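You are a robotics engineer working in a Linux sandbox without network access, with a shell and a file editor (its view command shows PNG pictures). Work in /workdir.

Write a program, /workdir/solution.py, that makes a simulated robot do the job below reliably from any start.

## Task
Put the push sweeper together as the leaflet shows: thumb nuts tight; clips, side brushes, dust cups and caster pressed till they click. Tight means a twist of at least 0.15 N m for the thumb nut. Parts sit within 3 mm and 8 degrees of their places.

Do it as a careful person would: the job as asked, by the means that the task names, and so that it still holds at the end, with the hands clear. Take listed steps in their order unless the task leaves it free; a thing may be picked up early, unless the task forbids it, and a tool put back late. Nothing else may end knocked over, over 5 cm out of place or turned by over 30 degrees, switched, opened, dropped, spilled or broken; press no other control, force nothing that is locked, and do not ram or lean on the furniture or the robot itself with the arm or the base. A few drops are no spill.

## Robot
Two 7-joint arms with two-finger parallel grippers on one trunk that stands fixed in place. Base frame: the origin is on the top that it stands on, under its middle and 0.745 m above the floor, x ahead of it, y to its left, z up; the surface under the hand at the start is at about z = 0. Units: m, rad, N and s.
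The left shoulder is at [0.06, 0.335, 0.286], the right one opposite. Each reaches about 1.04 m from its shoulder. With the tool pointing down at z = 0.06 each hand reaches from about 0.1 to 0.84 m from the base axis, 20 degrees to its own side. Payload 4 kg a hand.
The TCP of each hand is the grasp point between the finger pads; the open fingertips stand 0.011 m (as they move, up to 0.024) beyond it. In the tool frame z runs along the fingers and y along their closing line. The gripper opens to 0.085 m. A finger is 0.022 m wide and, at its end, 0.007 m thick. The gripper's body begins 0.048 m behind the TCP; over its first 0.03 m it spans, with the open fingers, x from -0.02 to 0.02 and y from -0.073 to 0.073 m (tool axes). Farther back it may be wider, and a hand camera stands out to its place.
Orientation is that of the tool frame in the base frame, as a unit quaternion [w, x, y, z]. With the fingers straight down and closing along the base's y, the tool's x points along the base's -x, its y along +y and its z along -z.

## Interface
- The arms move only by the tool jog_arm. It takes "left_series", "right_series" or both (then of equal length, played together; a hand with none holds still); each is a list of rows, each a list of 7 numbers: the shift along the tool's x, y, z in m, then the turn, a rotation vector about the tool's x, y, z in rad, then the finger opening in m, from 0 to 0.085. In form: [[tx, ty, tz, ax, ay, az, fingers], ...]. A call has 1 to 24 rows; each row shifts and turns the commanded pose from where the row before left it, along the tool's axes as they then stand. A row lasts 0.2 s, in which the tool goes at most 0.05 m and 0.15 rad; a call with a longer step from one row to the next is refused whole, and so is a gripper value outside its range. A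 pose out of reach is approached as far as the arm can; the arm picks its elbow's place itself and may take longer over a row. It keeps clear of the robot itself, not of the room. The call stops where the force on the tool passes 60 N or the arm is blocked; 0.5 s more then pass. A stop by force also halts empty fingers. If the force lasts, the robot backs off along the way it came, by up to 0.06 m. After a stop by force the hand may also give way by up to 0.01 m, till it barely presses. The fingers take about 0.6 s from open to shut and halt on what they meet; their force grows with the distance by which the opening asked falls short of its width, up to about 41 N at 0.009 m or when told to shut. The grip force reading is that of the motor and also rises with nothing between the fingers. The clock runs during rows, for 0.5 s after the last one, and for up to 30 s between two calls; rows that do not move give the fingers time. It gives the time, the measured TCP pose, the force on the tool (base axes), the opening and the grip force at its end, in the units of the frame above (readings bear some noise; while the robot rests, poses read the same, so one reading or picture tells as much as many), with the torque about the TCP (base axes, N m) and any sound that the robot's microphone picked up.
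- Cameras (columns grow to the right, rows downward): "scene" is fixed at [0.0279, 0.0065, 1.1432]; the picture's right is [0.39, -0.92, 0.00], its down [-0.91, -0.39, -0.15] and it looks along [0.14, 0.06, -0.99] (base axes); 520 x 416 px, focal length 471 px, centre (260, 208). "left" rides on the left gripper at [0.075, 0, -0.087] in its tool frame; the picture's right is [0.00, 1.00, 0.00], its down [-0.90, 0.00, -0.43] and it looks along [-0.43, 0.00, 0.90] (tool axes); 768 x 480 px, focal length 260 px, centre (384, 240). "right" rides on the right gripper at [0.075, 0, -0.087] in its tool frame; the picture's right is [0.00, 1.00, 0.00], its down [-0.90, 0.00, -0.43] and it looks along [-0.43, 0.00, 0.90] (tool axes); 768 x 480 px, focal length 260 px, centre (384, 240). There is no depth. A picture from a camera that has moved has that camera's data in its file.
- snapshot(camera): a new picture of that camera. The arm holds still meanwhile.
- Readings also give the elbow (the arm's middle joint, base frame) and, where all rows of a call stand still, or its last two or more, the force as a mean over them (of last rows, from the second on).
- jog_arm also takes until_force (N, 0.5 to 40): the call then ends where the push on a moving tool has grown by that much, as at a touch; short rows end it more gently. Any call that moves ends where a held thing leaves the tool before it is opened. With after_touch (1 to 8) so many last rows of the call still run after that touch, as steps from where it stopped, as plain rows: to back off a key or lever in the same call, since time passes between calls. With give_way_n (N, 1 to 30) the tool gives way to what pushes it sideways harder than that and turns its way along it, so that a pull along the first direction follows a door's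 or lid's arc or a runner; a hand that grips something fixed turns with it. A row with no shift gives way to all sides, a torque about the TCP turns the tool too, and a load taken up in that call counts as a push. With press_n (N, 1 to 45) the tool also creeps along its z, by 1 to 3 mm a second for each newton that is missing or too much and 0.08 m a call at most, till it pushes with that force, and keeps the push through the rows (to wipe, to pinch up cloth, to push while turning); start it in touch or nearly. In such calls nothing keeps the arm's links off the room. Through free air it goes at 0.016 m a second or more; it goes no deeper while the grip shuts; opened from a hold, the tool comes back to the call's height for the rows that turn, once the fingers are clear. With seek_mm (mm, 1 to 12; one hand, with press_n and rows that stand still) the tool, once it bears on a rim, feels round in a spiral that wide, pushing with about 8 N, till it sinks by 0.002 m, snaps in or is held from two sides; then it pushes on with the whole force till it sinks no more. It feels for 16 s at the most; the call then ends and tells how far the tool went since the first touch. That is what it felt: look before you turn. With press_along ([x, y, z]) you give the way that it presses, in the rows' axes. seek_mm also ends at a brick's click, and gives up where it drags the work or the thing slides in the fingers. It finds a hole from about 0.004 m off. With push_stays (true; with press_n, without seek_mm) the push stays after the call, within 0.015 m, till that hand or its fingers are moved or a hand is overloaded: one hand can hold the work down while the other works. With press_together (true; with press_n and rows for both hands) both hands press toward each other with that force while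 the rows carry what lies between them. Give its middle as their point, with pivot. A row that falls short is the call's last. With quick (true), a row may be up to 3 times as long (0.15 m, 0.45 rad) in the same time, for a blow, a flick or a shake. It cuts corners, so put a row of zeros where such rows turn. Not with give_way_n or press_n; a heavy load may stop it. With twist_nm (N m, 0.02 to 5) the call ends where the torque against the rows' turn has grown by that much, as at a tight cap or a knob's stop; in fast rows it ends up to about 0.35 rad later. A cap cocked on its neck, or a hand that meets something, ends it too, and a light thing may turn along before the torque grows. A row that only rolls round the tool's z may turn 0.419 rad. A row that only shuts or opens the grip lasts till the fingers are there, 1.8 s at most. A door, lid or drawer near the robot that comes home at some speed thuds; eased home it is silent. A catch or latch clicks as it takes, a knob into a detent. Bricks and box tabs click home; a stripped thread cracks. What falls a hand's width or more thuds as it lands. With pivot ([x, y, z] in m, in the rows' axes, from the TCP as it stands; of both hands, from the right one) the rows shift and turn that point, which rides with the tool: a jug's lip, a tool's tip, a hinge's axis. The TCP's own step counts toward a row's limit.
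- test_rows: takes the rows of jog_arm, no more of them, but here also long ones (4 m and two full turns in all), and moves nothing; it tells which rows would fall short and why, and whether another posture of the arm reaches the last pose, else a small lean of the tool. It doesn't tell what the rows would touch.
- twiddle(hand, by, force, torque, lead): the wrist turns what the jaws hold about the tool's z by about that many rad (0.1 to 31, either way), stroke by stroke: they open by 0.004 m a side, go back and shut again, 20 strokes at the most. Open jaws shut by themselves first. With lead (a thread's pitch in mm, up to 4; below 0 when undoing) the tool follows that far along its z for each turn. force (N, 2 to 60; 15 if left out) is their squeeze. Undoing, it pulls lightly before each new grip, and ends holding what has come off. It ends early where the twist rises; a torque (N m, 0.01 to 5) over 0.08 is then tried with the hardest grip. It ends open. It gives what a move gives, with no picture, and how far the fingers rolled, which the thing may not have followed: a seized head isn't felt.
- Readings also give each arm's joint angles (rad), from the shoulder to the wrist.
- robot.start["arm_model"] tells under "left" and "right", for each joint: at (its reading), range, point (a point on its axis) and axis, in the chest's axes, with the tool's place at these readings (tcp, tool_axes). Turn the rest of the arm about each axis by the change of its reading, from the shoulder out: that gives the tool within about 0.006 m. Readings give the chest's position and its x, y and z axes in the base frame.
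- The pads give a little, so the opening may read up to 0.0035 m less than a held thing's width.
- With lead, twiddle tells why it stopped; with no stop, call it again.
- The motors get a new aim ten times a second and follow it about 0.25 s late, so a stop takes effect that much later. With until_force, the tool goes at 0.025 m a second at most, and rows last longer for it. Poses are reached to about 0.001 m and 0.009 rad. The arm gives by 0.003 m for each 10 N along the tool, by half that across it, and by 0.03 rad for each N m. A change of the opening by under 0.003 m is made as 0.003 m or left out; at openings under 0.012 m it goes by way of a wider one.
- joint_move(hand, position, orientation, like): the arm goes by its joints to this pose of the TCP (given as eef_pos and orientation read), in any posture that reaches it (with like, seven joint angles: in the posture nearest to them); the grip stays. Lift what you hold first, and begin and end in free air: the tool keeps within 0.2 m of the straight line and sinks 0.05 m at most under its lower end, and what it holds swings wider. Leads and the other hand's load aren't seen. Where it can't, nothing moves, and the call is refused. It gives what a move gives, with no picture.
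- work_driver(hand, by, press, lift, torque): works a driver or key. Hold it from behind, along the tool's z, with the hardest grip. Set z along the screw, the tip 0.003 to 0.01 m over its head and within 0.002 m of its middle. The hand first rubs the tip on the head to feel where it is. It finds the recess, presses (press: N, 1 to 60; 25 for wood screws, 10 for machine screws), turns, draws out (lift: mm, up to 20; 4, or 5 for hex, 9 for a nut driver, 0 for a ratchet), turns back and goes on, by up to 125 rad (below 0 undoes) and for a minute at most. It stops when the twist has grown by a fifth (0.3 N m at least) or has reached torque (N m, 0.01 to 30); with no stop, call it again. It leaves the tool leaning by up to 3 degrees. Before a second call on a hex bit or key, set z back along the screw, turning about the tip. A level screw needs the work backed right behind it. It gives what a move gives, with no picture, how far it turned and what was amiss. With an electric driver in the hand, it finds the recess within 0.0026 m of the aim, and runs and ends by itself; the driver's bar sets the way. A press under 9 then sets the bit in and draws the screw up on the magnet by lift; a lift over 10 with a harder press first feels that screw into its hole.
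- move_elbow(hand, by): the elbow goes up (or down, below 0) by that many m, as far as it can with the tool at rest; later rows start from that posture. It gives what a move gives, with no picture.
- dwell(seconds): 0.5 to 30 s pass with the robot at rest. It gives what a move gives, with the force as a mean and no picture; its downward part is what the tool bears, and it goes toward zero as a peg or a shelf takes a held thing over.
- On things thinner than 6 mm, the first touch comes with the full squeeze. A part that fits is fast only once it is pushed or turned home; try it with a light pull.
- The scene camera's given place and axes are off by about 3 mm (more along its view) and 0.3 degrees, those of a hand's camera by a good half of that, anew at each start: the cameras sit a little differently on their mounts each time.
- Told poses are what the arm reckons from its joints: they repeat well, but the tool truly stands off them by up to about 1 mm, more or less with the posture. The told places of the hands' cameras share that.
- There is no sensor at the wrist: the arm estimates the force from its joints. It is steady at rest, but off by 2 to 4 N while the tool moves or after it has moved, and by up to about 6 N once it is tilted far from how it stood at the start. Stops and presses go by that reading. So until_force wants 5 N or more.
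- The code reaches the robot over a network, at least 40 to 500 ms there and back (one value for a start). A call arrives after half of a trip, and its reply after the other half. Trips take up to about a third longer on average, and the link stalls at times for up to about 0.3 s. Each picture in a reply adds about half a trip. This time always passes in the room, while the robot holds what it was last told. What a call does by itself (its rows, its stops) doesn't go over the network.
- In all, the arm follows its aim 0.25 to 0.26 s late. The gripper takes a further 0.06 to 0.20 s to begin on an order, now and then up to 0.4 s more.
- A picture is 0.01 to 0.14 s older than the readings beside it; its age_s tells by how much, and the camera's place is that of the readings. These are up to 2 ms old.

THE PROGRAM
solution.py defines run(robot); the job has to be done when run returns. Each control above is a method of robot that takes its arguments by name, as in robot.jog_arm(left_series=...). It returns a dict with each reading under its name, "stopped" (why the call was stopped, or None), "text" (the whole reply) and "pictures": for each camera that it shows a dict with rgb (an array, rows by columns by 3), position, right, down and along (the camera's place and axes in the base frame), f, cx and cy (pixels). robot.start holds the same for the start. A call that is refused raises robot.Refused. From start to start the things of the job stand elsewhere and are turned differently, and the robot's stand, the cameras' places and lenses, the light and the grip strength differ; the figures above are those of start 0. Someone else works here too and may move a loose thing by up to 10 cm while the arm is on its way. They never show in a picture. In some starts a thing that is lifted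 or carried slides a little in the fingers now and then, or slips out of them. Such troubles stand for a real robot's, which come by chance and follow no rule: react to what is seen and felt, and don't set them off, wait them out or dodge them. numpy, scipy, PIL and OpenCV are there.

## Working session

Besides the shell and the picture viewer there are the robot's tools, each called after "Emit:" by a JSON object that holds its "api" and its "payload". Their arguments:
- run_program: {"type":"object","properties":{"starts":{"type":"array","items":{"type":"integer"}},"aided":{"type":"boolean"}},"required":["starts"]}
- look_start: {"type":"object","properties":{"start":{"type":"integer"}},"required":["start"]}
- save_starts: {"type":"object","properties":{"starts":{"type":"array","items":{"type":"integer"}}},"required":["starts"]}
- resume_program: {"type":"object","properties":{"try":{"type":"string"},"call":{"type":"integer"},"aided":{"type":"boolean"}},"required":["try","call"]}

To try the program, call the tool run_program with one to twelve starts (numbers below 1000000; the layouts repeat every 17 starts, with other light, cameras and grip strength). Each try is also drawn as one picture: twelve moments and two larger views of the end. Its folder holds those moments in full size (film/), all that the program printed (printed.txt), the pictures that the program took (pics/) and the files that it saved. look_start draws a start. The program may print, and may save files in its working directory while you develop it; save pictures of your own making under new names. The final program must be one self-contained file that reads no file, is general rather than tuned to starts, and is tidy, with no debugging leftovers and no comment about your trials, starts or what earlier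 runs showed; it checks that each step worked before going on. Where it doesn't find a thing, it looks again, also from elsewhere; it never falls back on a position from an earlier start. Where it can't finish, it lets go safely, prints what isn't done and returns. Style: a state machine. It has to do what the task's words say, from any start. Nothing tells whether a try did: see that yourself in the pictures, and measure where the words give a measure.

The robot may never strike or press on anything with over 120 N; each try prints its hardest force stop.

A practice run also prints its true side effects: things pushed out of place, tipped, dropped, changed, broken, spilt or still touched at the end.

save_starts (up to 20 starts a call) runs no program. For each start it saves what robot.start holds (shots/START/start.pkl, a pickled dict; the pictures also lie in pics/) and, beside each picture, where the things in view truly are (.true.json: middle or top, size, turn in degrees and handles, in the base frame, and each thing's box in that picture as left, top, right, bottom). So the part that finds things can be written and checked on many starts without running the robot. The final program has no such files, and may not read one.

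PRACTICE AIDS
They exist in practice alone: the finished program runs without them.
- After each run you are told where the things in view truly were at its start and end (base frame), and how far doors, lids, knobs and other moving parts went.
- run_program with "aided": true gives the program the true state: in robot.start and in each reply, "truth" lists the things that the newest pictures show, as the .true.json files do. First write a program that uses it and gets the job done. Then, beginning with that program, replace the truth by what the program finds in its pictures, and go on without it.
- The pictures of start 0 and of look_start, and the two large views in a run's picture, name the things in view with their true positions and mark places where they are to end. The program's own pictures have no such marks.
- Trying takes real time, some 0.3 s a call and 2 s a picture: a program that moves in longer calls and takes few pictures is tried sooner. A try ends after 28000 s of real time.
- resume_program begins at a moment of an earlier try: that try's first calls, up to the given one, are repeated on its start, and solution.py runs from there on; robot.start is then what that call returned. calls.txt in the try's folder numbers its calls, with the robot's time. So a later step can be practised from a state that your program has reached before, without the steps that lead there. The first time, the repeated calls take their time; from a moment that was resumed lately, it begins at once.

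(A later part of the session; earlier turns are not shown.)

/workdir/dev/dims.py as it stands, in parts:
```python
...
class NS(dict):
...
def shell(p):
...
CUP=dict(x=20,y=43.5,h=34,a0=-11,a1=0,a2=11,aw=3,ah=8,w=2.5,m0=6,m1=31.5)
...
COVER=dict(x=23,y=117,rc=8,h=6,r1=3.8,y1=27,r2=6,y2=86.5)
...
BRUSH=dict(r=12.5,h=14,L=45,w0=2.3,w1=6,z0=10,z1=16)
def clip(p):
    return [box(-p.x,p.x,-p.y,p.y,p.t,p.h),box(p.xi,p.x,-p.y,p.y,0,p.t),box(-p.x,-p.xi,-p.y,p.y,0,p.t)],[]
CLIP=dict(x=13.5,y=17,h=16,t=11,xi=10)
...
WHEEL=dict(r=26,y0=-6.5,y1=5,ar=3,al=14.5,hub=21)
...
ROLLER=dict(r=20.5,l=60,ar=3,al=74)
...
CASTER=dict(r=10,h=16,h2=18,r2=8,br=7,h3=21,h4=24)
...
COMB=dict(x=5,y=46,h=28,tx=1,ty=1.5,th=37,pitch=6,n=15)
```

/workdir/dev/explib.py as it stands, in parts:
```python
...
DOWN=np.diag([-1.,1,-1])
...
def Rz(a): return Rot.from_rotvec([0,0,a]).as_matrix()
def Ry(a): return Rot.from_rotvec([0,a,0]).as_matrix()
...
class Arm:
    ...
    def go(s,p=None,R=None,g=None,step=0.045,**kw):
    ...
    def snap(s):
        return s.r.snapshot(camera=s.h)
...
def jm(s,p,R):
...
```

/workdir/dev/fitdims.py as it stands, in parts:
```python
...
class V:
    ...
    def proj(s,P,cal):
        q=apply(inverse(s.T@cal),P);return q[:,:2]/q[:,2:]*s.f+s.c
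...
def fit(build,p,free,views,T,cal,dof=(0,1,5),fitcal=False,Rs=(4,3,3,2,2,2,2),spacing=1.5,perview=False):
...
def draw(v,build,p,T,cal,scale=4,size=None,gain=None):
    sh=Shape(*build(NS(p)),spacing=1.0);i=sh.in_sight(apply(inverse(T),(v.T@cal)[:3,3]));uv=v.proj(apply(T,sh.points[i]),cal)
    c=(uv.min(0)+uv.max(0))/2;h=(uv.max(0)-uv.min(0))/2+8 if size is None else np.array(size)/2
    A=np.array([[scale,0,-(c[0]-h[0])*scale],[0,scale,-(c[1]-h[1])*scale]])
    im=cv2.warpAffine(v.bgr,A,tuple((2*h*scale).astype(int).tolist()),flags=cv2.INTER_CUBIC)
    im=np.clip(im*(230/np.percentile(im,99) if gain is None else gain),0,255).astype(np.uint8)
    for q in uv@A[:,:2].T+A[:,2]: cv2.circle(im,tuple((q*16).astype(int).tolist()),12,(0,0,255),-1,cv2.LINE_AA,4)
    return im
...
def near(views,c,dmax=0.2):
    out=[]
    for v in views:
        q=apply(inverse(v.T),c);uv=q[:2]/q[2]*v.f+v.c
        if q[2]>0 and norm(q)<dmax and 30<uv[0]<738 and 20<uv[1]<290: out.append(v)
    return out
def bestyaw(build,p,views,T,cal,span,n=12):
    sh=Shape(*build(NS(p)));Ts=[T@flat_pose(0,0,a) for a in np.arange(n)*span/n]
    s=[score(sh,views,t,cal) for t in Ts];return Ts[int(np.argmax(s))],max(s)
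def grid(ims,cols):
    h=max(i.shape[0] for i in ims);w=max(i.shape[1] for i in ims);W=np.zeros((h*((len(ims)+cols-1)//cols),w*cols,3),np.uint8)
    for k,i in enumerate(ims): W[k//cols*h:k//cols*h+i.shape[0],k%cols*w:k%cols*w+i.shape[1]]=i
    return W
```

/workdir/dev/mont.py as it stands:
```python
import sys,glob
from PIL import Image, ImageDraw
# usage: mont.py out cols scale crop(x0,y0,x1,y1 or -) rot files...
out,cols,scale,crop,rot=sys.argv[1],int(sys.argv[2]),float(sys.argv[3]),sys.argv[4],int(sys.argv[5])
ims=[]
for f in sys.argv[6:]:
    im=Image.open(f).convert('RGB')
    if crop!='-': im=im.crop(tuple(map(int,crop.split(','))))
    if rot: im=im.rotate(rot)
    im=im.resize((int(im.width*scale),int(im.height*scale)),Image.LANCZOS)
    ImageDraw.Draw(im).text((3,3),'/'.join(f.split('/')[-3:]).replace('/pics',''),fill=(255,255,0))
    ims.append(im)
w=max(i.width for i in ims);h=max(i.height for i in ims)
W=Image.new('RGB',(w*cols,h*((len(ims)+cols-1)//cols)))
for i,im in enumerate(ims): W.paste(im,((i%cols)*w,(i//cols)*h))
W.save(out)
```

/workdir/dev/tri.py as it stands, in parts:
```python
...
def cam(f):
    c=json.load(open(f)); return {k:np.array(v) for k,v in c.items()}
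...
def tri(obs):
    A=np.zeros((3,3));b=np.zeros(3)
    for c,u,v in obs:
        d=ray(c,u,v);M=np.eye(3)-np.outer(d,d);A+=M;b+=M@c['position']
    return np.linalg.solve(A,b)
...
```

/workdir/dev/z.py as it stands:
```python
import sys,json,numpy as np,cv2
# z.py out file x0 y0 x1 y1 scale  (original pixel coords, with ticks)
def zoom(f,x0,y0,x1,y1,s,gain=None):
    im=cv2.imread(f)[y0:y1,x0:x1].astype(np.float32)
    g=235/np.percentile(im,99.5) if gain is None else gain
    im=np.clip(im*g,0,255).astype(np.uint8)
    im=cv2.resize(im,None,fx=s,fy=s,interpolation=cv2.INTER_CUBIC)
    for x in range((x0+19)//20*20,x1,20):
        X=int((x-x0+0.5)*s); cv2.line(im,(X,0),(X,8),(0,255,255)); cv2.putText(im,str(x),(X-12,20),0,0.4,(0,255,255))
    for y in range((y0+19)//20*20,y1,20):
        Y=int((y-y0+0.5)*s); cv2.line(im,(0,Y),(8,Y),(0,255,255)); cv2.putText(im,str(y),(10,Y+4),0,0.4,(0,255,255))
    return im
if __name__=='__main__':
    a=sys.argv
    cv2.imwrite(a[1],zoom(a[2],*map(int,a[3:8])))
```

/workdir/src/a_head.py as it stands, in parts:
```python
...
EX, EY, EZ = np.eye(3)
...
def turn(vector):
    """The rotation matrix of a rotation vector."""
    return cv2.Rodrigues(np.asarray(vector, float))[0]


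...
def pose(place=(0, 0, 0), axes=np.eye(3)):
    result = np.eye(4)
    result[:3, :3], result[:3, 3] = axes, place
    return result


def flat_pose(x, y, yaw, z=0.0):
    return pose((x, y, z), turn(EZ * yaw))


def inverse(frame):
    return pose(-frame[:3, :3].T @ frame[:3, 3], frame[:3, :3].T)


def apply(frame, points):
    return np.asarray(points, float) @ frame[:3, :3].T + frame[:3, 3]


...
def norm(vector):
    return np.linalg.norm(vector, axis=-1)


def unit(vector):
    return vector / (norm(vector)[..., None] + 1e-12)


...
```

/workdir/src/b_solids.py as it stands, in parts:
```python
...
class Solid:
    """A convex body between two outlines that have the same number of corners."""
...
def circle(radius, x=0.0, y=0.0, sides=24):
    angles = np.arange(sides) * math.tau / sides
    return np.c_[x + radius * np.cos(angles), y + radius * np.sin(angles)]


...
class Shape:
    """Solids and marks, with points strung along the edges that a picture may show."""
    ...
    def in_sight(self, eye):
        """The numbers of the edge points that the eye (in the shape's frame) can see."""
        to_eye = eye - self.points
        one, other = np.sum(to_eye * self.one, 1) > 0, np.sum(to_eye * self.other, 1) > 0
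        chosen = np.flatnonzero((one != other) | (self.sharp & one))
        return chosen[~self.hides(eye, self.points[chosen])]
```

Emit:
{"api": "run_program", "payload": {"starts": [2], "aided": true}}

```text
start 2: the program ran to its end; ended at 46 s after 22 calls; force stops 0; side effects: none; picture: runs/007_start2/film.png
truly, at the start (base frame, m): sweeper shell middle [0.304, 0.146, 0.023], turned -90.0 degrees; small gear middle [0.223, 0.365, 0.01], turned 45.0 degrees; middle gear middle [0.091, 0.426, 0.01], turned 21.0 degrees; large gear middle [0.385, 0.355, 0.019], turned -36.0 degrees; sweeper wheel middle [0.451, -0.195, 0.033], turned -90.0 degrees; small gear middle [0.526, -0.184, 0.01], turned -30.0 degrees; middle gear middle [0.28, -0.225, 0.01], turned -85.0 degrees; sweeper wheel middle [0.449, -0.248, 0.033], turned -90.0 degrees; brush roller middle [0.451, -0.089, 0.033], turned -90.0 degrees; lint comb middle [0.071, 0.509, 0.019], turned -5.0 degrees; gear cover middle [0.45, 0.143, 0.013], turned -89.0 degrees; axle clip middle [0.449, 0.351, 0.008], turned 79.0 degrees; dust cup middle [0.288, 0.543, 0.017], turned 169.0 degrees; thumb nut middle [0.514, 0.413, 0.008], turned 85.0 degrees; side brush middle [0.481, 0.572, 0.009], turned -2.0 degrees; axle clip middle [0.145, 0.208, 0.008], turned 73.0 degrees
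truly, at the end (base frame, m): sweeper shell middle [0.304, 0.146, 0.023], turned -90.0 degrees; small gear middle [0.223, 0.365, 0.01], turned 45.0 degrees; middle gear middle [0.091, 0.426, 0.01], turned 21.0 degrees; large gear middle [0.385, 0.355, 0.019], turned -36.0 degrees; sweeper wheel middle [0.451, -0.195, 0.033], turned -90.0 degrees; small gear middle [0.526, -0.184, 0.01], turned -30.0 degrees; middle gear middle [0.28, -0.225, 0.01], turned -85.0 degrees; large gear middle [0.14, -0.016, 0.019], turned -170.0 degrees; sweeper wheel middle [0.449, -0.248, 0.033], turned -90.0 degrees; brush roller middle [0.451, -0.089, 0.033], turned -90.0 degrees; lint comb middle [0.071, 0.509, 0.019], turned -5.0 degrees; gear cover middle [0.45, 0.143, 0.013], turned -89.0 degrees; axle clip middle [0.449, 0.351, 0.008], turned 79.0 degrees; dust cup middle [0.288, 0.543, 0.017], turned 169.0 degrees; thumb nut middle [0.514, 0.413, 0.008], turned 85.0 degrees; side brush middle [0.481, 0.572, 0.009], turned -2.0 degrees
17
```

```bash
cd /workdir; ls runs/007_start2; python3 dev/mont.py v/a.png 3 0.82 0,0,768,420 180 $(ls runs/007_start2/pics/*.png | tail -10 | grep -v 000_ )
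```

```text
calls.txt
film
film.png
pics
printed.txt
solution.py
truth.json
```

View /workdir/v/a.png

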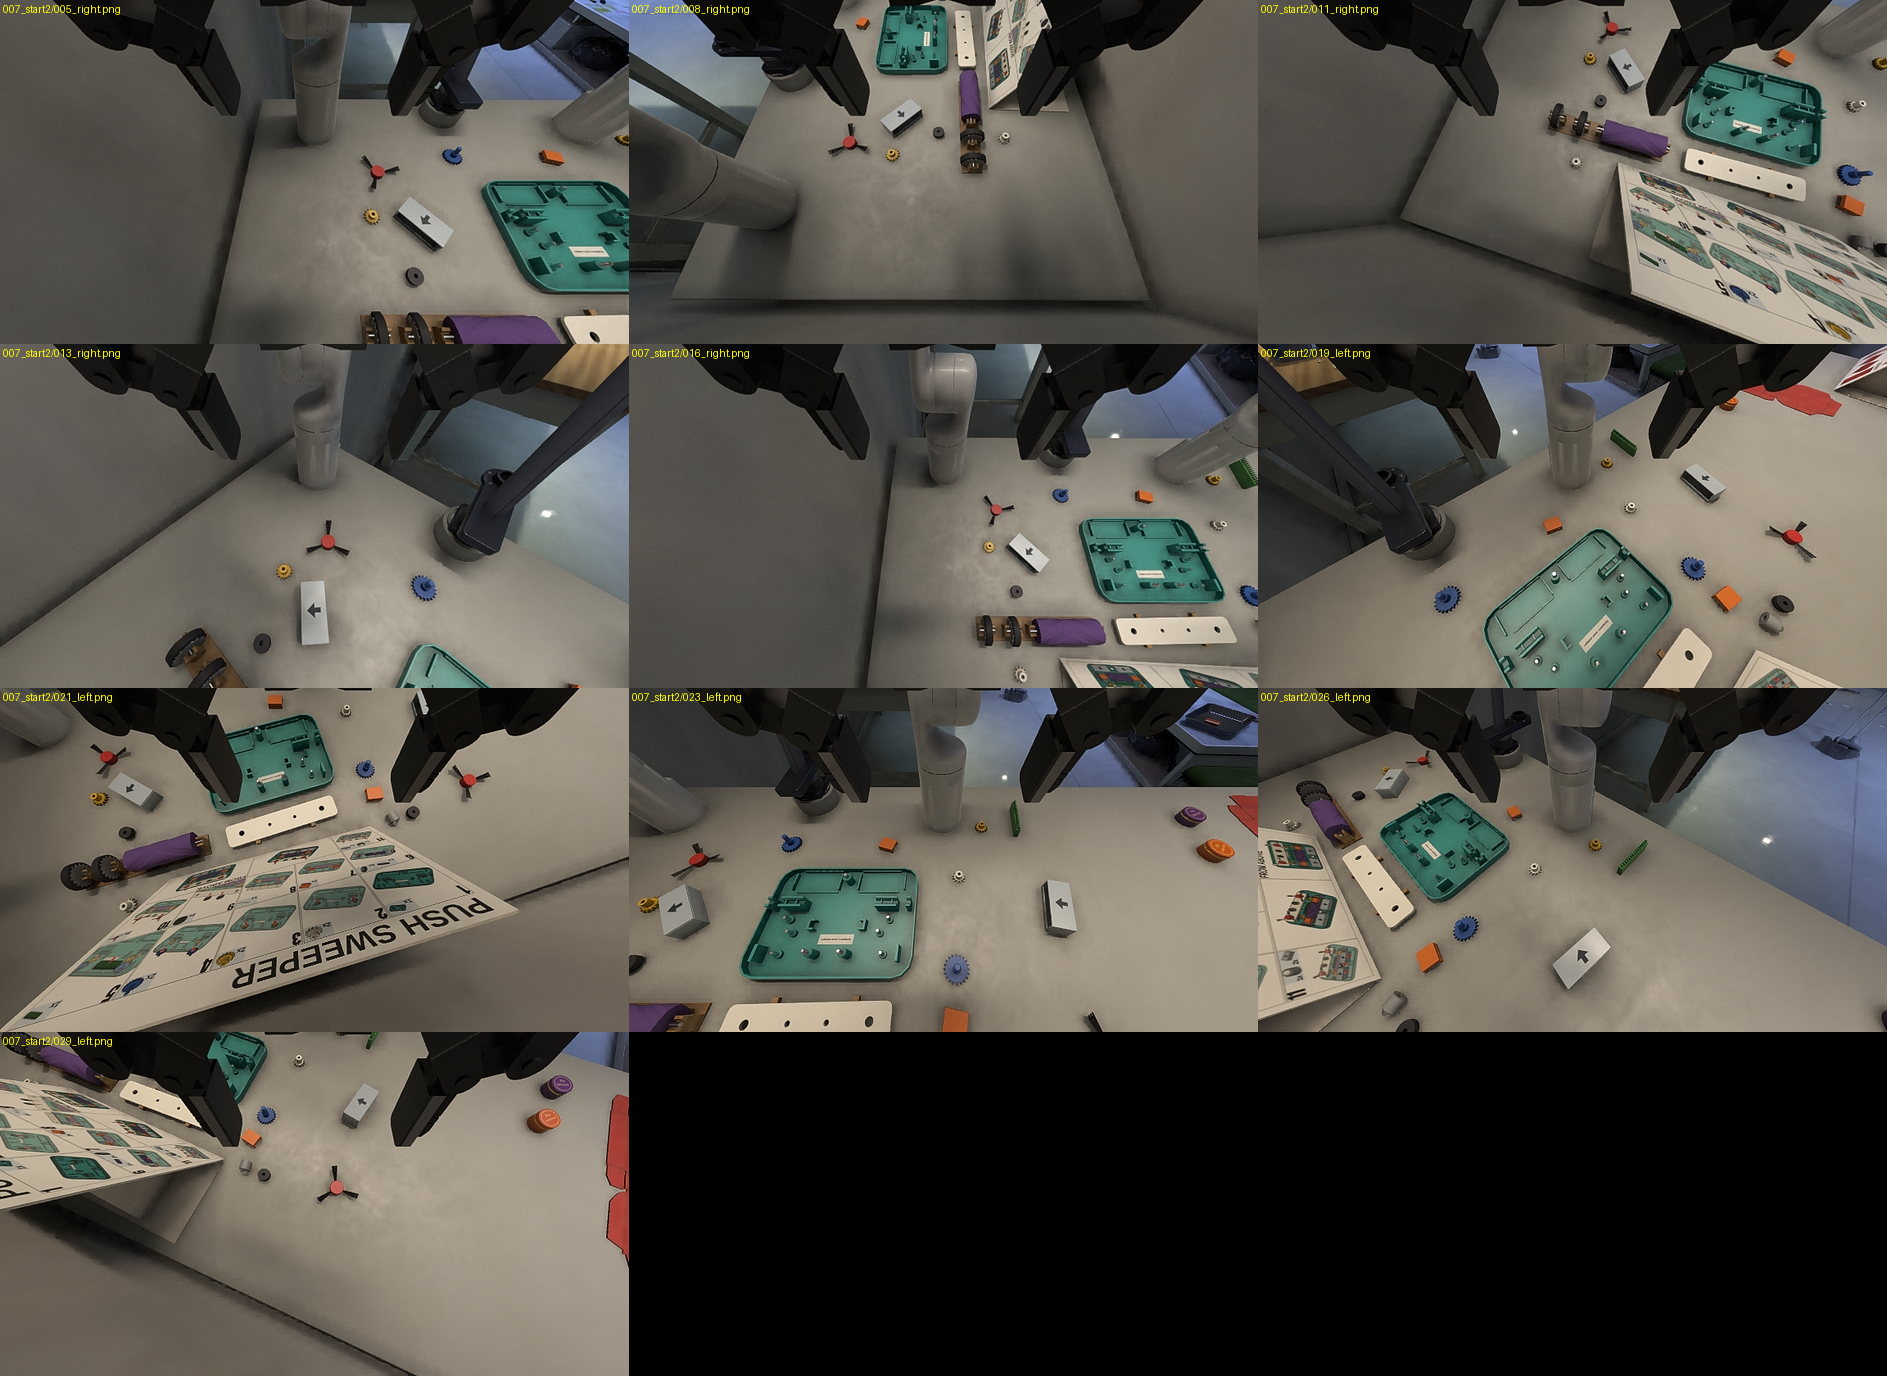

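```bash
cd /workdir; cat > dev/e1.py <<'EOF'
def run(robot):
    L=Arm(robot,'left'); Rr=Arm(robot,'right')
    def view(A,az,r,z,spin,tilt):
        sg=1 if A.h=='left' else -1
        a=az*sg
        R=Rz(a)@Ry(tilt)@Rz(math.pi+spin*sg)@DOWN
        w=np.array([0.06,0.335*sg,0])+Rz(a)@[r,0,0]
        p=w+0.3095*R[:,2]; p[2]=z
        t=time.time()
        if A.jm(p,R) is not None: 
            t1=time.time(); A.snap(); T.append((round(t1-t,1),round(time.time()-t1,1)))
    T=[]
    for A in (L,Rr): A.go(A.p*[1,1,0]+[0,0,0.35])
    view(Rr,0,0.40,0.33,0,-0.25)
    view(Rr,-0.7,0.33,0.33,0,0.15)
    view(Rr,0,0.33,0.33,0,0.2)
    view(L,-0.7,0.33,0.33,0,0.15)
    view(L,0,0.40,0.33,0,-0.2)
    view(L,0.7,0.33,0.33,0,0.15)
    print(T)
EOF
cat dev/explib.py dev/e1.py > solution.py
```

```text
(no output)
```

Emit:
{"api": "run_program", "payload": {"starts": [17,18,20,21,22,23]}}

```text
start 17: the program ran to its end; ended at 31 s after 14 calls; force stops 0; side effects: none; picture: runs/008_start17/film.png
truly, at the start (base frame, m): sweeper shell middle [0.304, 0.04, 0.023], turned -90.0 degrees; small gear middle [0.125, 0.071, 0.01], turned -119.0 degrees; middle gear middle [0.416, 0.458, 0.01], turned -157.0 degrees; large gear middle [0.341, 0.417, 0.019], turned -75.0 degrees; sweeper wheel middle [0.453, -0.277, 0.033], turned -88.0 degrees; small gear middle [0.233, -0.191, 0.01], turned -22.0 degrees; middle gear middle [0.286, -0.309, 0.01], turned 62.0 degrees; large gear middle [0.146, -0.079, 0.019], turned 55.0 degrees; sweeper wheel middle [0.454, -0.33, 0.033], turned -88.0 degrees; brush roller middle [0.45, -0.171, 0.033], turned -88.0 degrees; lint comb middle [0.196, 0.271, 0.019], turned -149.0 degrees; gear cover middle [0.452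, 0.047, 0.013], turned -96.0 degrees; axle clip middle [0.156, 0.366, 0.008], turned 148.0 degrees; dust cup middle [0.454, 0.384, 0.017], turned -166.0 degrees; thumb nut middle [0.21, 0.35, 0.008], turned 87.0 degrees; side brush middle [0.22, 0.547, 0.009], turned 124.0 degrees
truly, at the end (base frame, m): sweeper shell middle [0.304, 0.04, 0.023], turned -90.0 degrees; small gear middle [0.125, 0.071, 0.01], turned -119.0 degrees; middle gear middle [0.416, 0.458, 0.01], turned -157.0 degrees; large gear middle [0.341, 0.417, 0.019], turned -75.0 degrees; sweeper wheel middle [0.453, -0.277, 0.033], turned -88.0 degrees; small gear middle [0.233, -0.191, 0.01], turned -22.0 degrees; middle gear middle [0.286, -0.309, 0.01], turned 62.0 degrees; large gear middle [0.146, -0.079, 0.019], turned 55.0 degrees; sweeper wheel middle [0.454, -0.33, 0.033], turned -88.0 degrees; brush roller middle [0.45, -0.171, 0.033], turned -88.0 degrees; lint comb middle [0.196, 0.271, 0.019], turned -149.0 degrees; gear cover middle [0.452, 0.047, 0.013], turned -96.0 degrees; axle clip middle [0.156, 0.366, 0.008], turned 148.0 degrees; dust cup middle [0.454, 0.384, 0.017], turned -166.0 degrees; thumb nut middle [0.21, 0.35, 0.008], turned 87.0 degrees; side brush middle [0.22, 0.547, 0.009], turned 124.0 degrees
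[(1.9, 0.6), (0.7, 0.6), (0.7, 0.7), (2.3, 0.7), (0.8, 0.6), (0.7, 0.7)]

start 18: the program ran to its end; ended at 31 s after 13 calls; force stops 0; side effects: none; picture: runs/008_start18/film.png
truly, at the start (base frame, m): sweeper shell middle [0.304, -0.167, 0.023], turned -88.0 degrees; small gear middle [0.451, 0.109, 0.01], turned 105.0 degrees; middle gear middle [0.304, 0.394, 0.01], turned -98.0 degrees; large gear middle [0.441, 0.336, 0.019], turned -122.0 degrees; sweeper wheel middle [0.456, -0.476, 0.033], turned -88.0 degrees; middle gear middle [0.562, -0.576, 0.01], turned -153.0 degrees; large gear middle [0.383, -0.663, 0.019], turned 64.0 degrees; sweeper wheel middle [0.456, -0.529, 0.033], turned -88.0 degrees; brush roller middle [0.453, -0.37, 0.033], turned -88.0 degrees; lint comb middle [0.436, 0.01, 0.019], turned 178.0 degrees; gear cover middle [0.451, -0.152, 0.013], turned -91.0 degrees; axle clip middle [0.339, 0.248, 0.008], turned 56.0 degrees; dust cup middle [0.256, 0.094, 0.017], turned 39.0 degrees; thumb nut middle [0.092, -0.054, 0.008], turned 64.0 degrees; side brush middle [0.141, 0.219, 0.009], turned 101.0 degrees; axle clip middle [0.294, -0.344, 0.008], turned -161.0 degrees
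truly, at the end (base frame, m): sweeper shell middle [0.304, -0.167, 0.023], turned -88.0 degrees; small gear middle [0.451, 0.109, 0.01], turned 105.0 degrees; middle gear middle [0.304, 0.394, 0.01], turned -98.0 degrees; large gear middle [0.441, 0.336, 0.019], turned -122.0 degrees; sweeper wheel middle [0.456, -0.476, 0.033], turned -88.0 degrees; small gear middle [0.115, -0.454, 0.01], turned -80.0 degrees; middle gear middle [0.562, -0.576, 0.01], turned -153.0 degrees; large gear middle [0.383, -0.663, 0.019], turned 64.0 degrees; sweeper wheel middle [0.456, -0.529, 0.033], turned -88.0 degrees; brush roller middle [0.453, -0.37, 0.033], turned -88.0 degrees; lint comb middle [0.436, 0.01, 0.019], turned 178.0 degrees; gear cover middle [0.451, -0.152, 0.013], turned -91.0 degrees; axle clip middle [0.339, 0.248, 0.008], turned 56.0 degrees; dust cup middle [0.256, 0.094, 0.017], turned 39.0 degrees; thumb nut middle [0.092, -0.054, 0.008], turned 64.0 degrees; side brush middle [0.141, 0.219, 0.009], turned 101.0 degrees
refused it found no way there; nothing moved
[(1.8, 0.7), (0.6, 0.8), (1.7, 0.8), (1.0, 0.6), (0.8, 0.7)]

start 20: the program ran to its end; ended at 28 s after 14 calls; force stops 0; side effects: none; picture: runs/008_start20/film.png
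truly, at the start (base frame, m): sweeper shell middle [0.296, -0.054, 0.023], turned -92.0 degrees; small gear middle [0.343, 0.298, 0.01], turned -5.0 degrees; middle gear middle [0.315, 0.178, 0.01], turned 144.0 degrees; large gear middle [0.237, 0.14, 0.019], turned 124.0 degrees; sweeper wheel middle [0.451, -0.395, 0.033], turned -90.0 degrees; middle gear middle [0.121, -0.214, 0.01], turned -117.0 degrees; sweeper wheel middle [0.449, -0.448, 0.033], turned -90.0 degrees; brush roller middle [0.451, -0.289, 0.033], turned -90.0 degrees; lint comb middle [0.477, 0.343, 0.019], turned 35.0 degrees; gear cover middle [0.45, -0.05, 0.013], turned -90.0 degrees; axle clip middle [0.176, 0.349, 0.008], turned -164.0 degrees; dust cup middle [0.19, 0.265, 0.017], turned 83.0 degrees; side brush middle [0.421, 0.156, 0.009], turned -91.0 degrees; axle clip middle [0.573, -0.45, 0.008], turned 85.0 degrees; dust cup middle [0.189, -0.304, 0.017], turned -87.0 degrees; thumb nut middle [0.278, -0.364, 0.008], turned -34.0 degrees
truly, at the end (base frame, m): sweeper shell middle [0.296, -0.054, 0.023], turned -92.0 degrees; small gear middle [0.343, 0.298, 0.01], turned -5.0 degrees; middle gear middle [0.315, 0.178, 0.01], turned 144.0 degrees; large gear middle [0.237, 0.14, 0.019], turned 124.0 degrees; sweeper wheel middle [0.451, -0.395, 0.033], turned -90.0 degrees; small gear middle [0.146, -0.393, 0.01], turned -39.0 degrees; middle gear middle [0.121, -0.214, 0.01], turned -117.0 degrees; large gear middle [0.098, -0.141, 0.019], turned -124.0 degrees; sweeper wheel middle [0.449, -0.448, 0.033], turned -90.0 degrees; brush roller middle [0.451, -0.289, 0.033], turned -90.0 degrees; lint comb middle [0.477, 0.343, 0.019], turned 35.0 degrees; gear cover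 middle [0.45, -0.05, 0.013], turned -90.0 degrees; axle clip middle [0.176, 0.349, 0.008], turned -164.0 degrees; dust cup middle [0.19, 0.265, 0.017], turned 83.0 degrees; thumb nut middle [0.139, 0.052, 0.008], turned 110.0 degrees; side brush middle [0.421, 0.156, 0.009], turned -91.0 degrees
[(1.8, 0.8), (0.7, 0.6), (0.6, 0.8), (1.8, 0.7), (0.6, 0.5), (0.6, 0.6)]

start 21: the program ran to its end; ended at 32 s after 14 calls; force stops 0; side effects: none; picture: runs/008_start21/film.png
truly, at the start (base frame, m): sweeper shell middle [0.268, -0.048, 0.023], turned -87.0 degrees; small gear middle [0.327, 0.344, 0.01], turned 80.0 degrees; middle gear middle [0.416, 0.303, 0.01], turned 125.0 degrees; large gear middle [0.162, 0.418, 0.019], turned -177.0 degrees; sweeper wheel middle [0.451, -0.395, 0.033], turned -90.0 degrees; small gear middle [0.334, -0.247, 0.01], turned -58.0 degrees; middle gear middle [0.129, -0.241, 0.01], turned -180.0 degrees; sweeper wheel middle [0.449, -0.448, 0.033], turned -90.0 degrees; brush roller middle [0.451, -0.289, 0.033], turned -90.0 degrees; lint comb middle [0.316, 0.226, 0.019], turned 23.0 degrees; gear cover middle [0.46, -0.071, 0.013], turned -94.0 degrees; axle clip middle [0.433, 0.245, 0.008], turned -162.0 degrees; dust cup middle [0.339, 0.144, 0.017], turned -15.0 degrees; thumb nut middle [0.26, 0.169, 0.008], turned -156.0 degrees; side brush middle [0.455, 0.124, 0.009], turned 12.0 degrees; axle clip middle [0.163, -0.337, 0.008], turned 133.0 degrees
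truly, at the end (base frame, m): sweeper shell middle [0.268, -0.048, 0.023], turned -87.0 degrees; small gear middle [0.327, 0.344, 0.01], turned 80.0 degrees; middle gear middle [0.416, 0.303, 0.01], turned 125.0 degrees; large gear middle [0.162, 0.418, 0.019], turned -177.0 degrees; sweeper wheel middle [0.451, -0.395, 0.033], turned -90.0 degrees; small gear middle [0.334, -0.247, 0.01], turned -58.0 degrees; middle gear middle [0.129, -0.241, 0.01], turned -180.0 degrees; large gear middle [0.046, -0.463, 0.019], turned -178.0 degrees; sweeper wheel middle [0.449, -0.448, 0.033], turned -90.0 degrees; brush roller middle [0.451, -0.289, 0.033], turned -90.0 degrees; lint comb middle [0.316, 0.226, 0.019], turned 23.0 degrees; gear cover middle [0.46, -0.071, 0.013], turned -94.0 degrees; axle clip middle [0.433, 0.245, 0.008], turned -162.0 degrees; dust cup middle [0.339, 0.144, 0.017], turned -15.0 degrees; thumb nut middle [0.26, 0.169, 0.008], turned -156.0 degrees; side brush middle [0.455, 0.124, 0.009], turned 12.0 degrees
[(2.0, 0.6), (0.7, 0.6), (0.8, 0.8), (1.8, 0.7), (0.7, 0.5), (0.6, 0.6)]

start 22: the program ran to its end; ended at 33 s after 14 calls; force stops 0; side effects: none; picture: runs/008_start22/film.png
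truly, at the start (base frame, m): sweeper shell middle [0.294, 0.05, 0.023], turned -90.0 degrees; middle gear middle [0.164, 0.297, 0.01], turned 131.0 degrees; large gear middle [0.321, 0.386, 0.019], turned 4.0 degrees; sweeper wheel middle [0.44, -0.284, 0.033], turned -95.0 degrees; small gear middle [0.36, -0.2, 0.01], turned 45.0 degrees; middle gear middle [0.308, -0.298, 0.01], turned 107.0 degrees; large gear middle [0.587, -0.277, 0.019], turned -93.0 degrees; sweeper wheel middle [0.435, -0.336, 0.033], turned -95.0 degrees; brush roller middle [0.449, -0.178, 0.033], turned -95.0 degrees; lint comb middle [0.371, 0.514, 0.019], turned -56.0 degrees; gear cover middle [0.448, 0.078, 0.013], turned -91.0 degrees; axle clip middle [0.206, 0.433, 0.008], turned 110.0 degrees; dust cup middle [0.114, 0.192, 0.017], turned 112.0 degrees; thumb nut middle [0.223, 0.567, 0.008], turned 28.0 degrees; side brush middle [0.251, 0.278, 0.009], turned 101.0 degrees; axle clip middle [0.203, -0.25, 0.008], turned 88.0 degrees
truly, at the end (base frame, m): sweeper shell middle [0.294, 0.05, 0.023], turned -90.0 degrees; small gear middle [0.072, 0.445, 0.01], turned 163.0 degrees; middle gear middle [0.164, 0.297, 0.01], turned 131.0 degrees; large gear middle [0.321, 0.386, 0.019], turned 4.0 degrees; sweeper wheel middle [0.44, -0.284, 0.033], turned -95.0 degrees; small gear middle [0.36, -0.2, 0.01], turned 45.0 degrees; middle gear middle [0.308, -0.298, 0.01], turned 107.0 degrees; large gear middle [0.587, -0.277, 0.019], turned -93.0 degrees; sweeper wheel middle [0.435, -0.336, 0.033], turned -95.0 degrees; brush roller middle [0.449, -0.178, 0.033], turned -95.0 degrees; lint comb middle [0.371, 0.514, 0.019], turned -56.0 degrees; gear cover middle [0.448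, 0.078, 0.013], turned -91.0 degrees; axle clip middle [0.206, 0.433, 0.008], turned 110.0 degrees; dust cup middle [0.114, 0.192, 0.017], turned 112.0 degrees; thumb nut middle [0.223, 0.567, 0.008], turned 28.0 degrees; side brush middle [0.251, 0.278, 0.009], turned 101.0 degrees
[(1.8, 0.6), (0.7, 0.7), (0.8, 0.8), (1.8, 0.7), (0.7, 0.5), (0.7, 0.6)]

start 23: the program ran to its end; ended at 27 s after 14 calls; force stops 2, the hardest at 66 N; side effects: none; picture: runs/008_start23/film.png
truly, at the start (base frame, m): sweeper shell middle [0.249, -0.13, 0.023], turned -48.0 degrees; small gear middle [0.253, 0.082, 0.01], turned -37.0 degrees; middle gear middle [0.125, -0.27, 0.01], turned -69.0 degrees; large gear middle [0.048, -0.18, 0.019], turned -124.0 degrees; sweeper wheel middle [0.609, -0.244, 0.033], turned -45.0 degrees; small gear middle [0.525, -0.25, 0.01], turned -5.0 degrees; middle gear middle [0.423, -0.257, 0.01], turned -127.0 degrees; large gear middle [0.528, -0.511, 0.019], turned -115.0 degrees; sweeper wheel middle [0.646, -0.282, 0.033], turned -45.0 degrees; brush roller middle [0.534, -0.169, 0.033], turned -45.0 degrees; lint comb middle [0.073, 0.158, 0.019], turned 60.0 degrees; gear cover middle [0.369, -0.018, 0.013], turned -45.0 degrees; axle clip middle [-0.005, 0.188, 0.008], turned -169.0 degrees; dust cup middle [0.11, 0.065, 0.017], turned 56.0 degrees; thumb nut middle [-0.136, -0.019, 0.008], turned -176.0 degrees; axle clip middle [0.494, -0.37, 0.008], turned 144.0 degrees
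truly, at the end (base frame, m): sweeper shell middle [0.249, -0.13, 0.023], turned -48.0 degrees; small gear middle [0.253, 0.082, 0.01], turned -37.0 degrees; middle gear middle [0.125, -0.27, 0.01], turned -69.0 degrees; large gear middle [0.048, -0.18, 0.019], turned -124.0 degrees; sweeper wheel middle [0.609, -0.244, 0.033], turned -45.0 degrees; small gear middle [0.525, -0.25, 0.01], turned -5.0 degrees; middle gear middle [0.423, -0.257, 0.01], turned -127.0 degrees; sweeper wheel middle [0.646, -0.282, 0.033], turned -45.0 degrees; brush roller middle [0.534, -0.169, 0.033], turned -45.0 degrees; lint comb middle [0.073, 0.158, 0.019], turned 60.0 degrees; gear cover middle [0.369, -0.018, 0.013], turned -45.0 degrees; axle clip middle [-0.005, 0.188, 0.008], turned -169.0 degrees; dust cup middle [0.11, 0.065, 0.017], turned 56.0 degrees; thumb nut middle [-0.136, -0.019, 0.008], turned -176.0 degrees; side brush middle [0.223, 0.256, 0.009], turned -33.0 degrees; axle clip middle [0.494, -0.37, 0.008], turned 144.0 degrees
STOP stopped (left hand): the force on the tool passed its limit at 66 N (the readings are from after the stop); the commanded pose is now the measured one
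STOP stopped (left hand): the force on the tool passed its limit at 60 N (the readings are from after the stop); the commanded pose is now the measured one
[(1.8, 0.7), (0.7, 0.6), (0.7, 0.8), (1.9, 0.6), (0.6, 0.5), (0.4, 0.5)]
```

```bash
cd /workdir; cat > dev/mosaic.py <<'EOF'
from fitdims import *
def mosaic(files,res=0.0035):
    xs=np.arange(0.95,-0.35,-res);ys=np.arange(0.9,-0.9,-res);X,Y=np.meshgrid(xs,ys,indexing='ij');P=np.c_[X.ravel(),Y.ravel(),0*X.ravel()]
    best=np.zeros(len(P));out=np.zeros((len(P),3),np.uint8)
    for f in files:
        v=V(f);q=apply(inverse(v.T),P);uv=(q[:,:2]/np.maximum(q[:,2:],1e-3)*v.f+v.c).astype(int)
        ok=(q[:,2]>0.05)&(uv>=0).all(1)&(uv<[768,480]).all(1);ok[ok]=v.mask[uv[ok,1],uv[ok,0]]==0
        w=np.where(ok,1/norm(P-v.T[:3,3]),0);b=w>best;best[b]=w[b];out[b]=np.clip(v.bgr[uv[b,1],uv[b,0]]*(130/v.gain),0,255)
    im=out.reshape(len(xs),len(ys),3).copy()
    for x,y in [(0,0),(0.06,0.335),(0.06,-0.335)]: cv2.circle(im,(int((0.9-y)/res),int((0.95-x)/res)),4,(0,0,255),-1)
    return im
if __name__=='__main__':
    cv2.imwrite('v/a.png',grid([mosaic([f for f in sorted(glob.glob(d+'/pics/*t.png'))]) for d in sys.argv[1:]],3))
EOF
python3 dev/mosaic.py runs/008_*
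```

```text
(no output)
```

View /workdir/v/a.png

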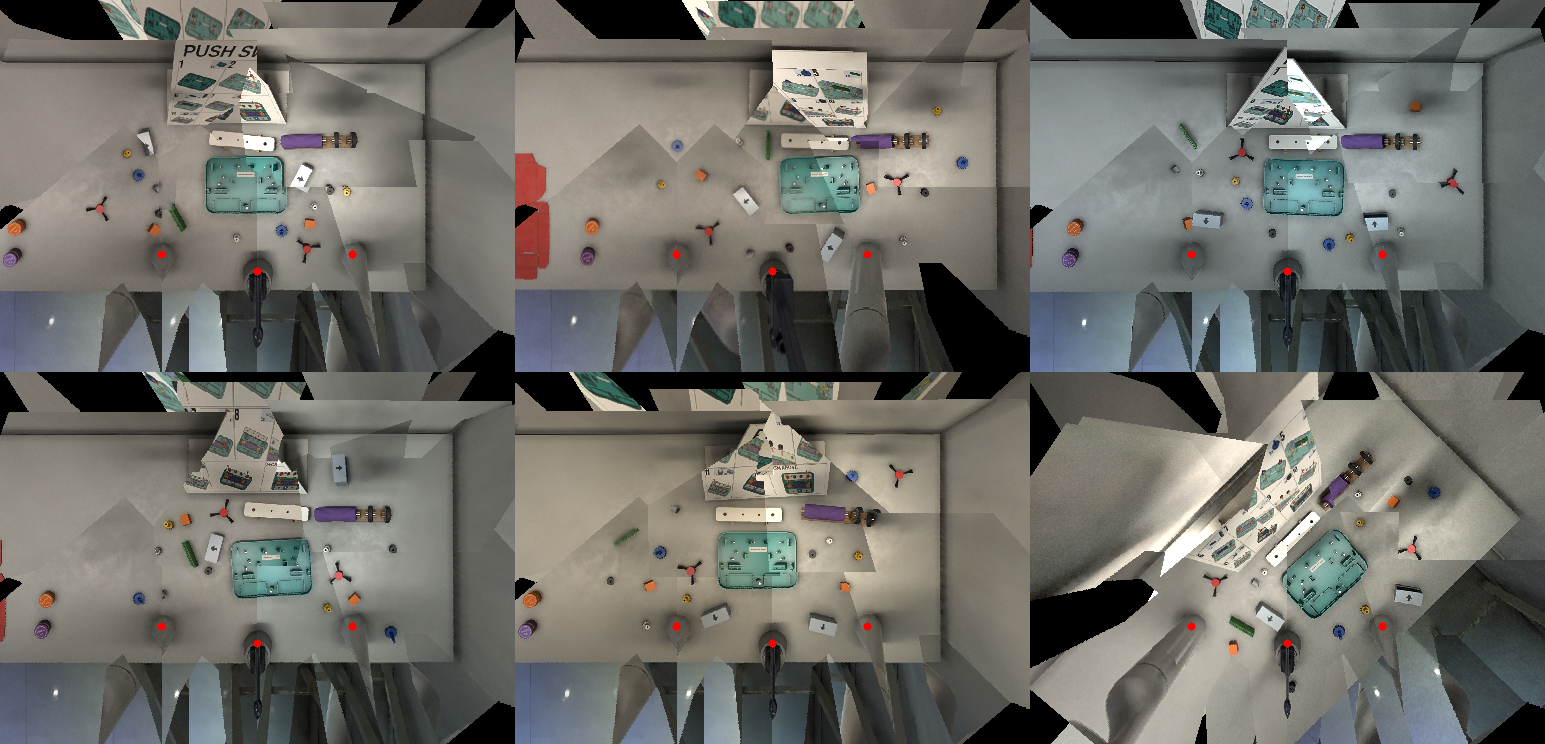

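```bash
cd /workdir; python3 -c "
import sys; sys.path.insert(0,'dev')
from fitdims import *
def pole(p): return [rod(p.r,0,p.h),box(p.x0,p.x1,-p.y,p.y,p.z0,p.z1),Solid(np.c_[circle(p.pr,p.px,0),[p.z1]*24],np.c_[circle(p.pr,p.qx,0),[900]*24])],[]
P=dict(r=45,h=40,x0=-100,x1=65,y=22,z0=85,z1=100,px=0,qx=0,pr=15)
from z import zoom
ims=[]
for f in ['runs/007_start2/pics/013_right.png','runs/007_start2/pics/019_left.png','shots/13/pics/000_scene.png','shots/14/pics/000_scene.png','shots/7/pics/000_scene.png','shots/12/pics/000_scene.png']:
    v=V(f);sh=Shape(*pole(NS(P)),spacing=4);i=sh.in_sight(v.T[:3,3]);Q=sh.points[i];Q=Q[apply(inverse(v.T),Q)[:,2]>0.05];uv=v.proj(Q,np.eye(4))
    im=cv2.resize(np.clip(v.bgr*1.8,0,255).astype(np.uint8),None,fx=1.5,fy=1.5)
    for q in (uv+0.5)*1.5-0.5: cv2.circle(im,tuple(q.astype(int).tolist()),1,(0,0,255),-1)
    c=(v.proj(np.array([[0,0,0.1]]),np.eye(4))[0]*1.5).astype(int);x0=max(0,min(c[0]-220,im.shape[1]-440))
    ims.append(im[:620,x0:x0+440])
cv2.imwrite('v/a.png',grid(ims,3))
"
```

```text
(no output)
```

View /workdir/v/a.png

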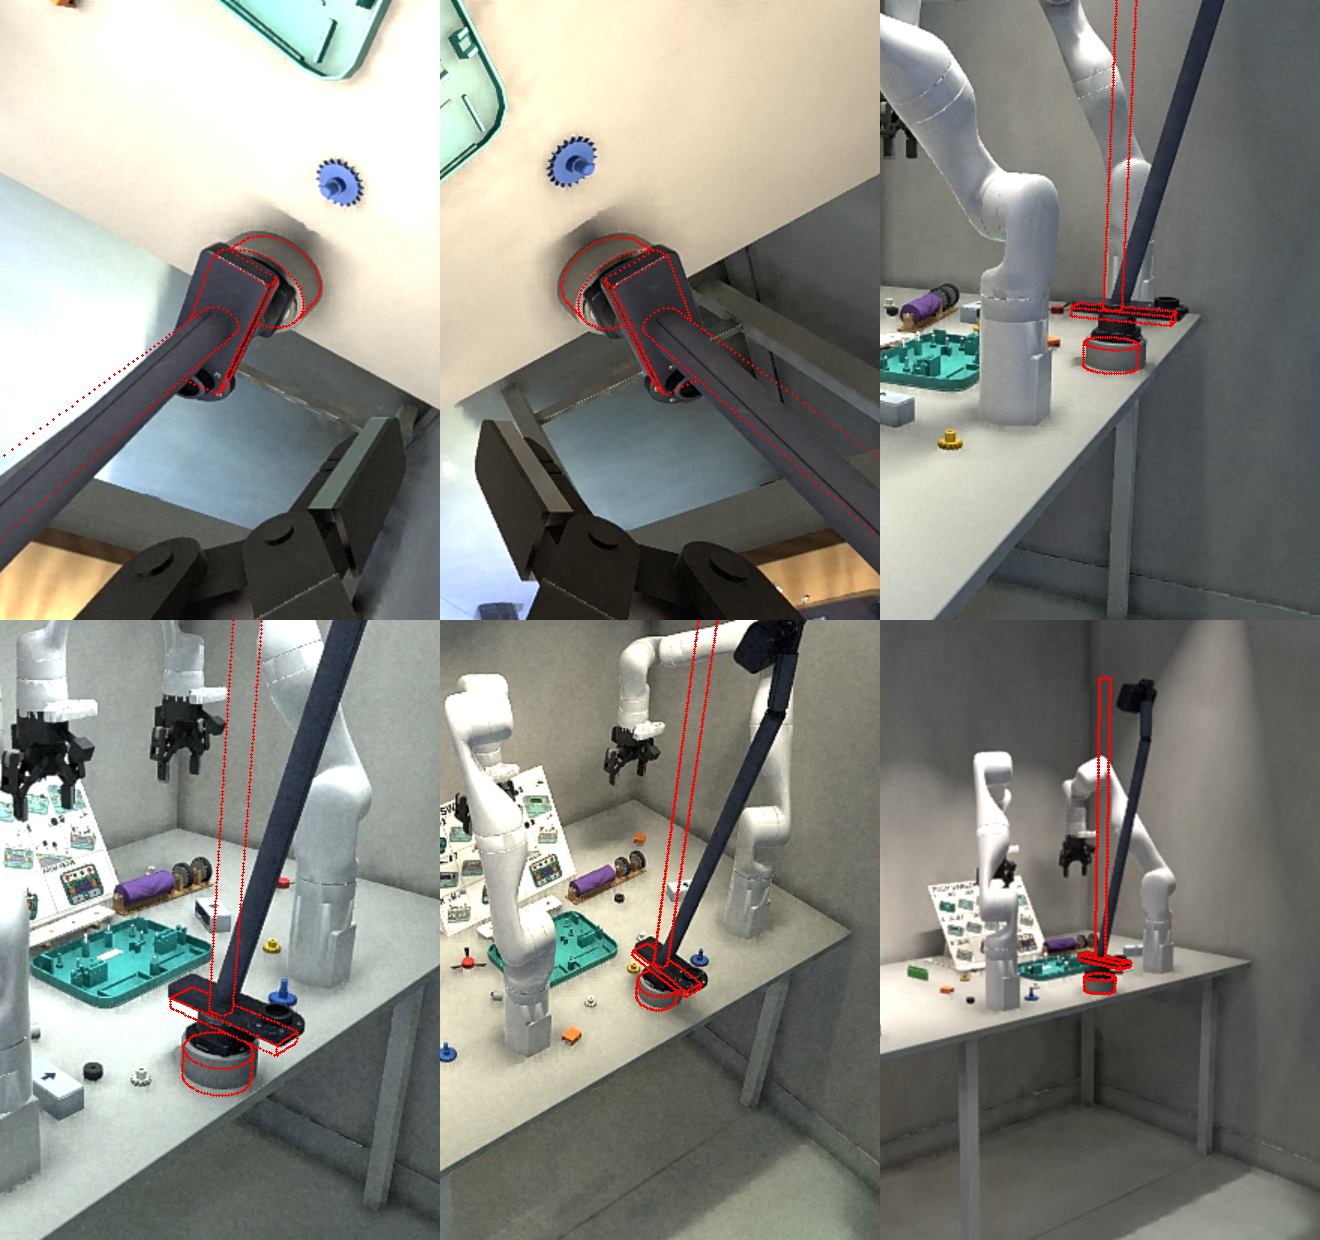

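```bash
cd /workdir
cat > dev/m3.py <<'EOF'
from fitdims import *
import pickle
ps,Ts,c0=pickle.load(open('dev/shell.pkl','rb'));cl,cr,c0=pickle.load(open('dev/cal.pkl','rb'))
L=[V(f) for f in sorted(glob.glob('runs/006_start34/pics/*_left.png'))[1:]]
R=[V(f) for f in sorted(glob.glob('runs/006_start34/pics/*_right.png'))[1:]]
L4=[V(f) for f in sorted(glob.glob('runs/004_start0/pics/*_left.png'))[10:]]
rad=math.radians
p,T,cr=fit(cup,dict(CUP,a0=-10.8,a1=-1.3,a2=10.7,aw=3.65,ah=10.7,m0=7.5,m1=31.5),['x','y'],R[3:],flat_pose(.3292,-.1637,rad(-117.5)),cr,fitcal=True,Rs=(3,2,2,2))
ims=[]
def go(nm,b,P,T,vs,cal,dof=(0,1,5),span=None,dmax=0.2,size=90,fixed=(),show=(0,1),R0=(7,5,3)):
    vs=near(vs,apply(T,Shape(*b(NS(P))).centre),dmax);print(nm,len(vs))
    if span: T,_=bestyaw(b,P,vs,T,cal,span,40)
    _,T,_=fit(b,P,[],vs,T,cal,dof=dof,Rs=R0)
    p,T,_=fit(b,P,[k for k in P if k!='n' and k not in fixed],vs,T,cal,dof=dof,Rs=(4,3,3,2,2,2),spacing=1)
    vs.sort(key=lambda v:-v.gain)
    ims.extend(draw(vs[k],b,p,T,cal,360/size,(size,size)) for k in show)
c=np.array([.22,.547,0])-turn(EZ*rad(124))@[0,0,0]
from tri import tri,cam
# hub and caster by triangulation of hand-picked pixels
def px(f,X,Y): return (cam(f'runs/006_start34/pics/{f}_left.json'),640-X/0.95-0.5,340-Y/0.95-0.5)
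hub=tri([px('077',1212-950,678-570),px('079',1670-1425,690-570),px('082',220,955-855)]);print(hub*1000)
foot=tri([px('069',1608-1425,460-285),px('071',160,670-570),px('064',787-475,362-285)]);ball=tri([px('069',1652-1425,457-285),px('071',181,697-570),px('064',752-475,356-285)]);print(foot*1000,ball*1000)
go('brush',brush,BRUSH,flat_pose(hub[0],hub[1],0),L,cl,span=math.tau/3,size=180,show=(0,3))
d=unit((ball-foot)*[1,1,0]);T=pose([foot[0],foot[1],0.0105],np.array([np.cross(EZ,d),EZ,d]).T)
go('caster',caster,CASTER,T,L,cl,dof=(0,1,2,5),size=60)
go('clip',clip,CLIP,flat_pose(.174,-.175,rad(-5)),L+R,cr,size=100,dmax=0.26)
go('comb',comb,COMB,flat_pose(.196,.271,rad(-149+90)),L4,c0,size=180,dmax=0.33)
go('wheel',wheel,WHEEL,flat_pose(.453,-.277,rad(2),0.033),R,cr,dof=(0,1,2,5),size=100,fixed=('al',),show=(0,1,2,3))
go('roller',roller,ROLLER,flat_pose(.45,-.171,rad(2),0.033),R,cr,dof=(0,1,2,5),size=240,show=(0,))
go('cover',cover,COVER,flat_pose(.452,.047,rad(-6),0.010),L4,c0,dof=(0,1,2,5),size=240,dmax=0.3,fixed=('h',),show=(0,))
cv2.imwrite('v/a.png',grid(ims,5))
EOF
python3 dev/m3.py | grep -v '^$' | cut -c1-170
```

```text
rms 0.251 inl 0.78 T [ 329.25 -163.75    0.  ] [  -0.     -0.   -117.48] cal [-1.49 -0.97 -2.97] [-1.57  3.82 -0.53]
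x=19.80, y=43.15
[228.  551.4  15.8]
[291.5 363.7  18.7] [305.8 347.2  15.4]
brush 4
rms 0.501 inl 0.33 T [227.2 551.5   0. ] [ 0.   0.  93.4] cal [-0.8 -1.7 -3. ] [ 1.2  3.7 -0.9]
rms 0.243 inl 0.75 T [227.4 551.3   0. ] [ 0.   0.  93.8] cal [-0.8 -1.7 -3. ] [ 1.2  3.7 -0.9]
r=13.83, h=14.67, L=45.74, w0=2.19, w1=6.09, z0=5.95, z1=15.37
caster 7
rms 0.525 inl 0.22 T [291.9 363.6  11.8] [85.8 31.9 31.9] cal [-0.8 -1.7 -3. ] [ 1.2  3.7 -0.9]
rms 0.298 inl 0.35 T [290.7 363.4  11.8] [85.8 32.  32. ] cal [-0.8 -1.7 -3. ] [ 1.2  3.7 -0.9]
r=11.03, h=17.84, h2=17.99, r2=7.03?, br=6.71, h3=23.81, h4=25.00
clip 5
rms 0.509 inl 0.31 T [ 173.4 -175.2    0. ] [ 0.  0. -5.] cal [-1.5 -1.  -3. ] [-1.6  3.8 -0.5]
rms 0.299 inl 0.4 T [ 173.8 -174.9    0. ] [ 0.   0.  -5.1] cal [-1.5 -1.  -3. ] [-1.6  3.8 -0.5]
x=13.13, y=16.77, h=16.16, t=11.50, xi=9.71
comb 3
rms 0.299 inl 0.71 T [196.6 272.3   0. ] [  0.    0.  -59.1] cal [-2.5 -1.1 -0.5] [0.8 1.9 0.5]
rms 0.204 inl 0.81 T [196.8 271.9   0. ] [  0.    0.  -59.3] cal [-2.5 -1.1 -0.5] [0.8 1.9 0.5]
x=4.44, y=45.92, h=27.95, tx=2.01, ty=1.38, th=36.65, pitch=6.01
wheel 9
rms 0.435 inl 0.36 T [ 453.  -276.8   32.9] [0.  0.  1.9] cal [-1.5 -1.  -3. ] [-1.6  3.8 -0.5]
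rms 0.289 inl 0.39 T [ 453.  -276.9   33. ] [0. 0. 2.] cal [-1.5 -1.  -3. ] [-1.6  3.8 -0.5]
r=25.97, y0=-6.16, y1=4.97, ar=2.80, hub=20.20
roller 5
rms 0.42 inl 0.32 T [ 450.3 -172.    34.9] [0.  0.  1.9] cal [-1.5 -1.  -3. ] [-1.6  3.8 -0.5]
rms 0.257 inl 0.69 T [ 449.  -171.    33.8] [0.  0.  2.1] cal [-1.5 -1.  -3. ] [-1.6  3.8 -0.5]
r=22.07, l=60.86, ar=0.72, al=75.57
cover 6
rms 0.299 inl 0.94 T [453.8  47.8   9.7] [ 0.   0.  -5.9] cal [-2.5 -1.1 -0.5] [0.8 1.9 0.5]
rms 0.231 inl 0.94 T [453.3  47.8  10.2] [ 0.  0. -6.] cal [-2.5 -1.1 -0.5] [0.8 1.9 0.5]
x=22.81, y=116.77, rc=8.04, r1=3.62, y1=26.99, r2=5.82, y2=86.53
```

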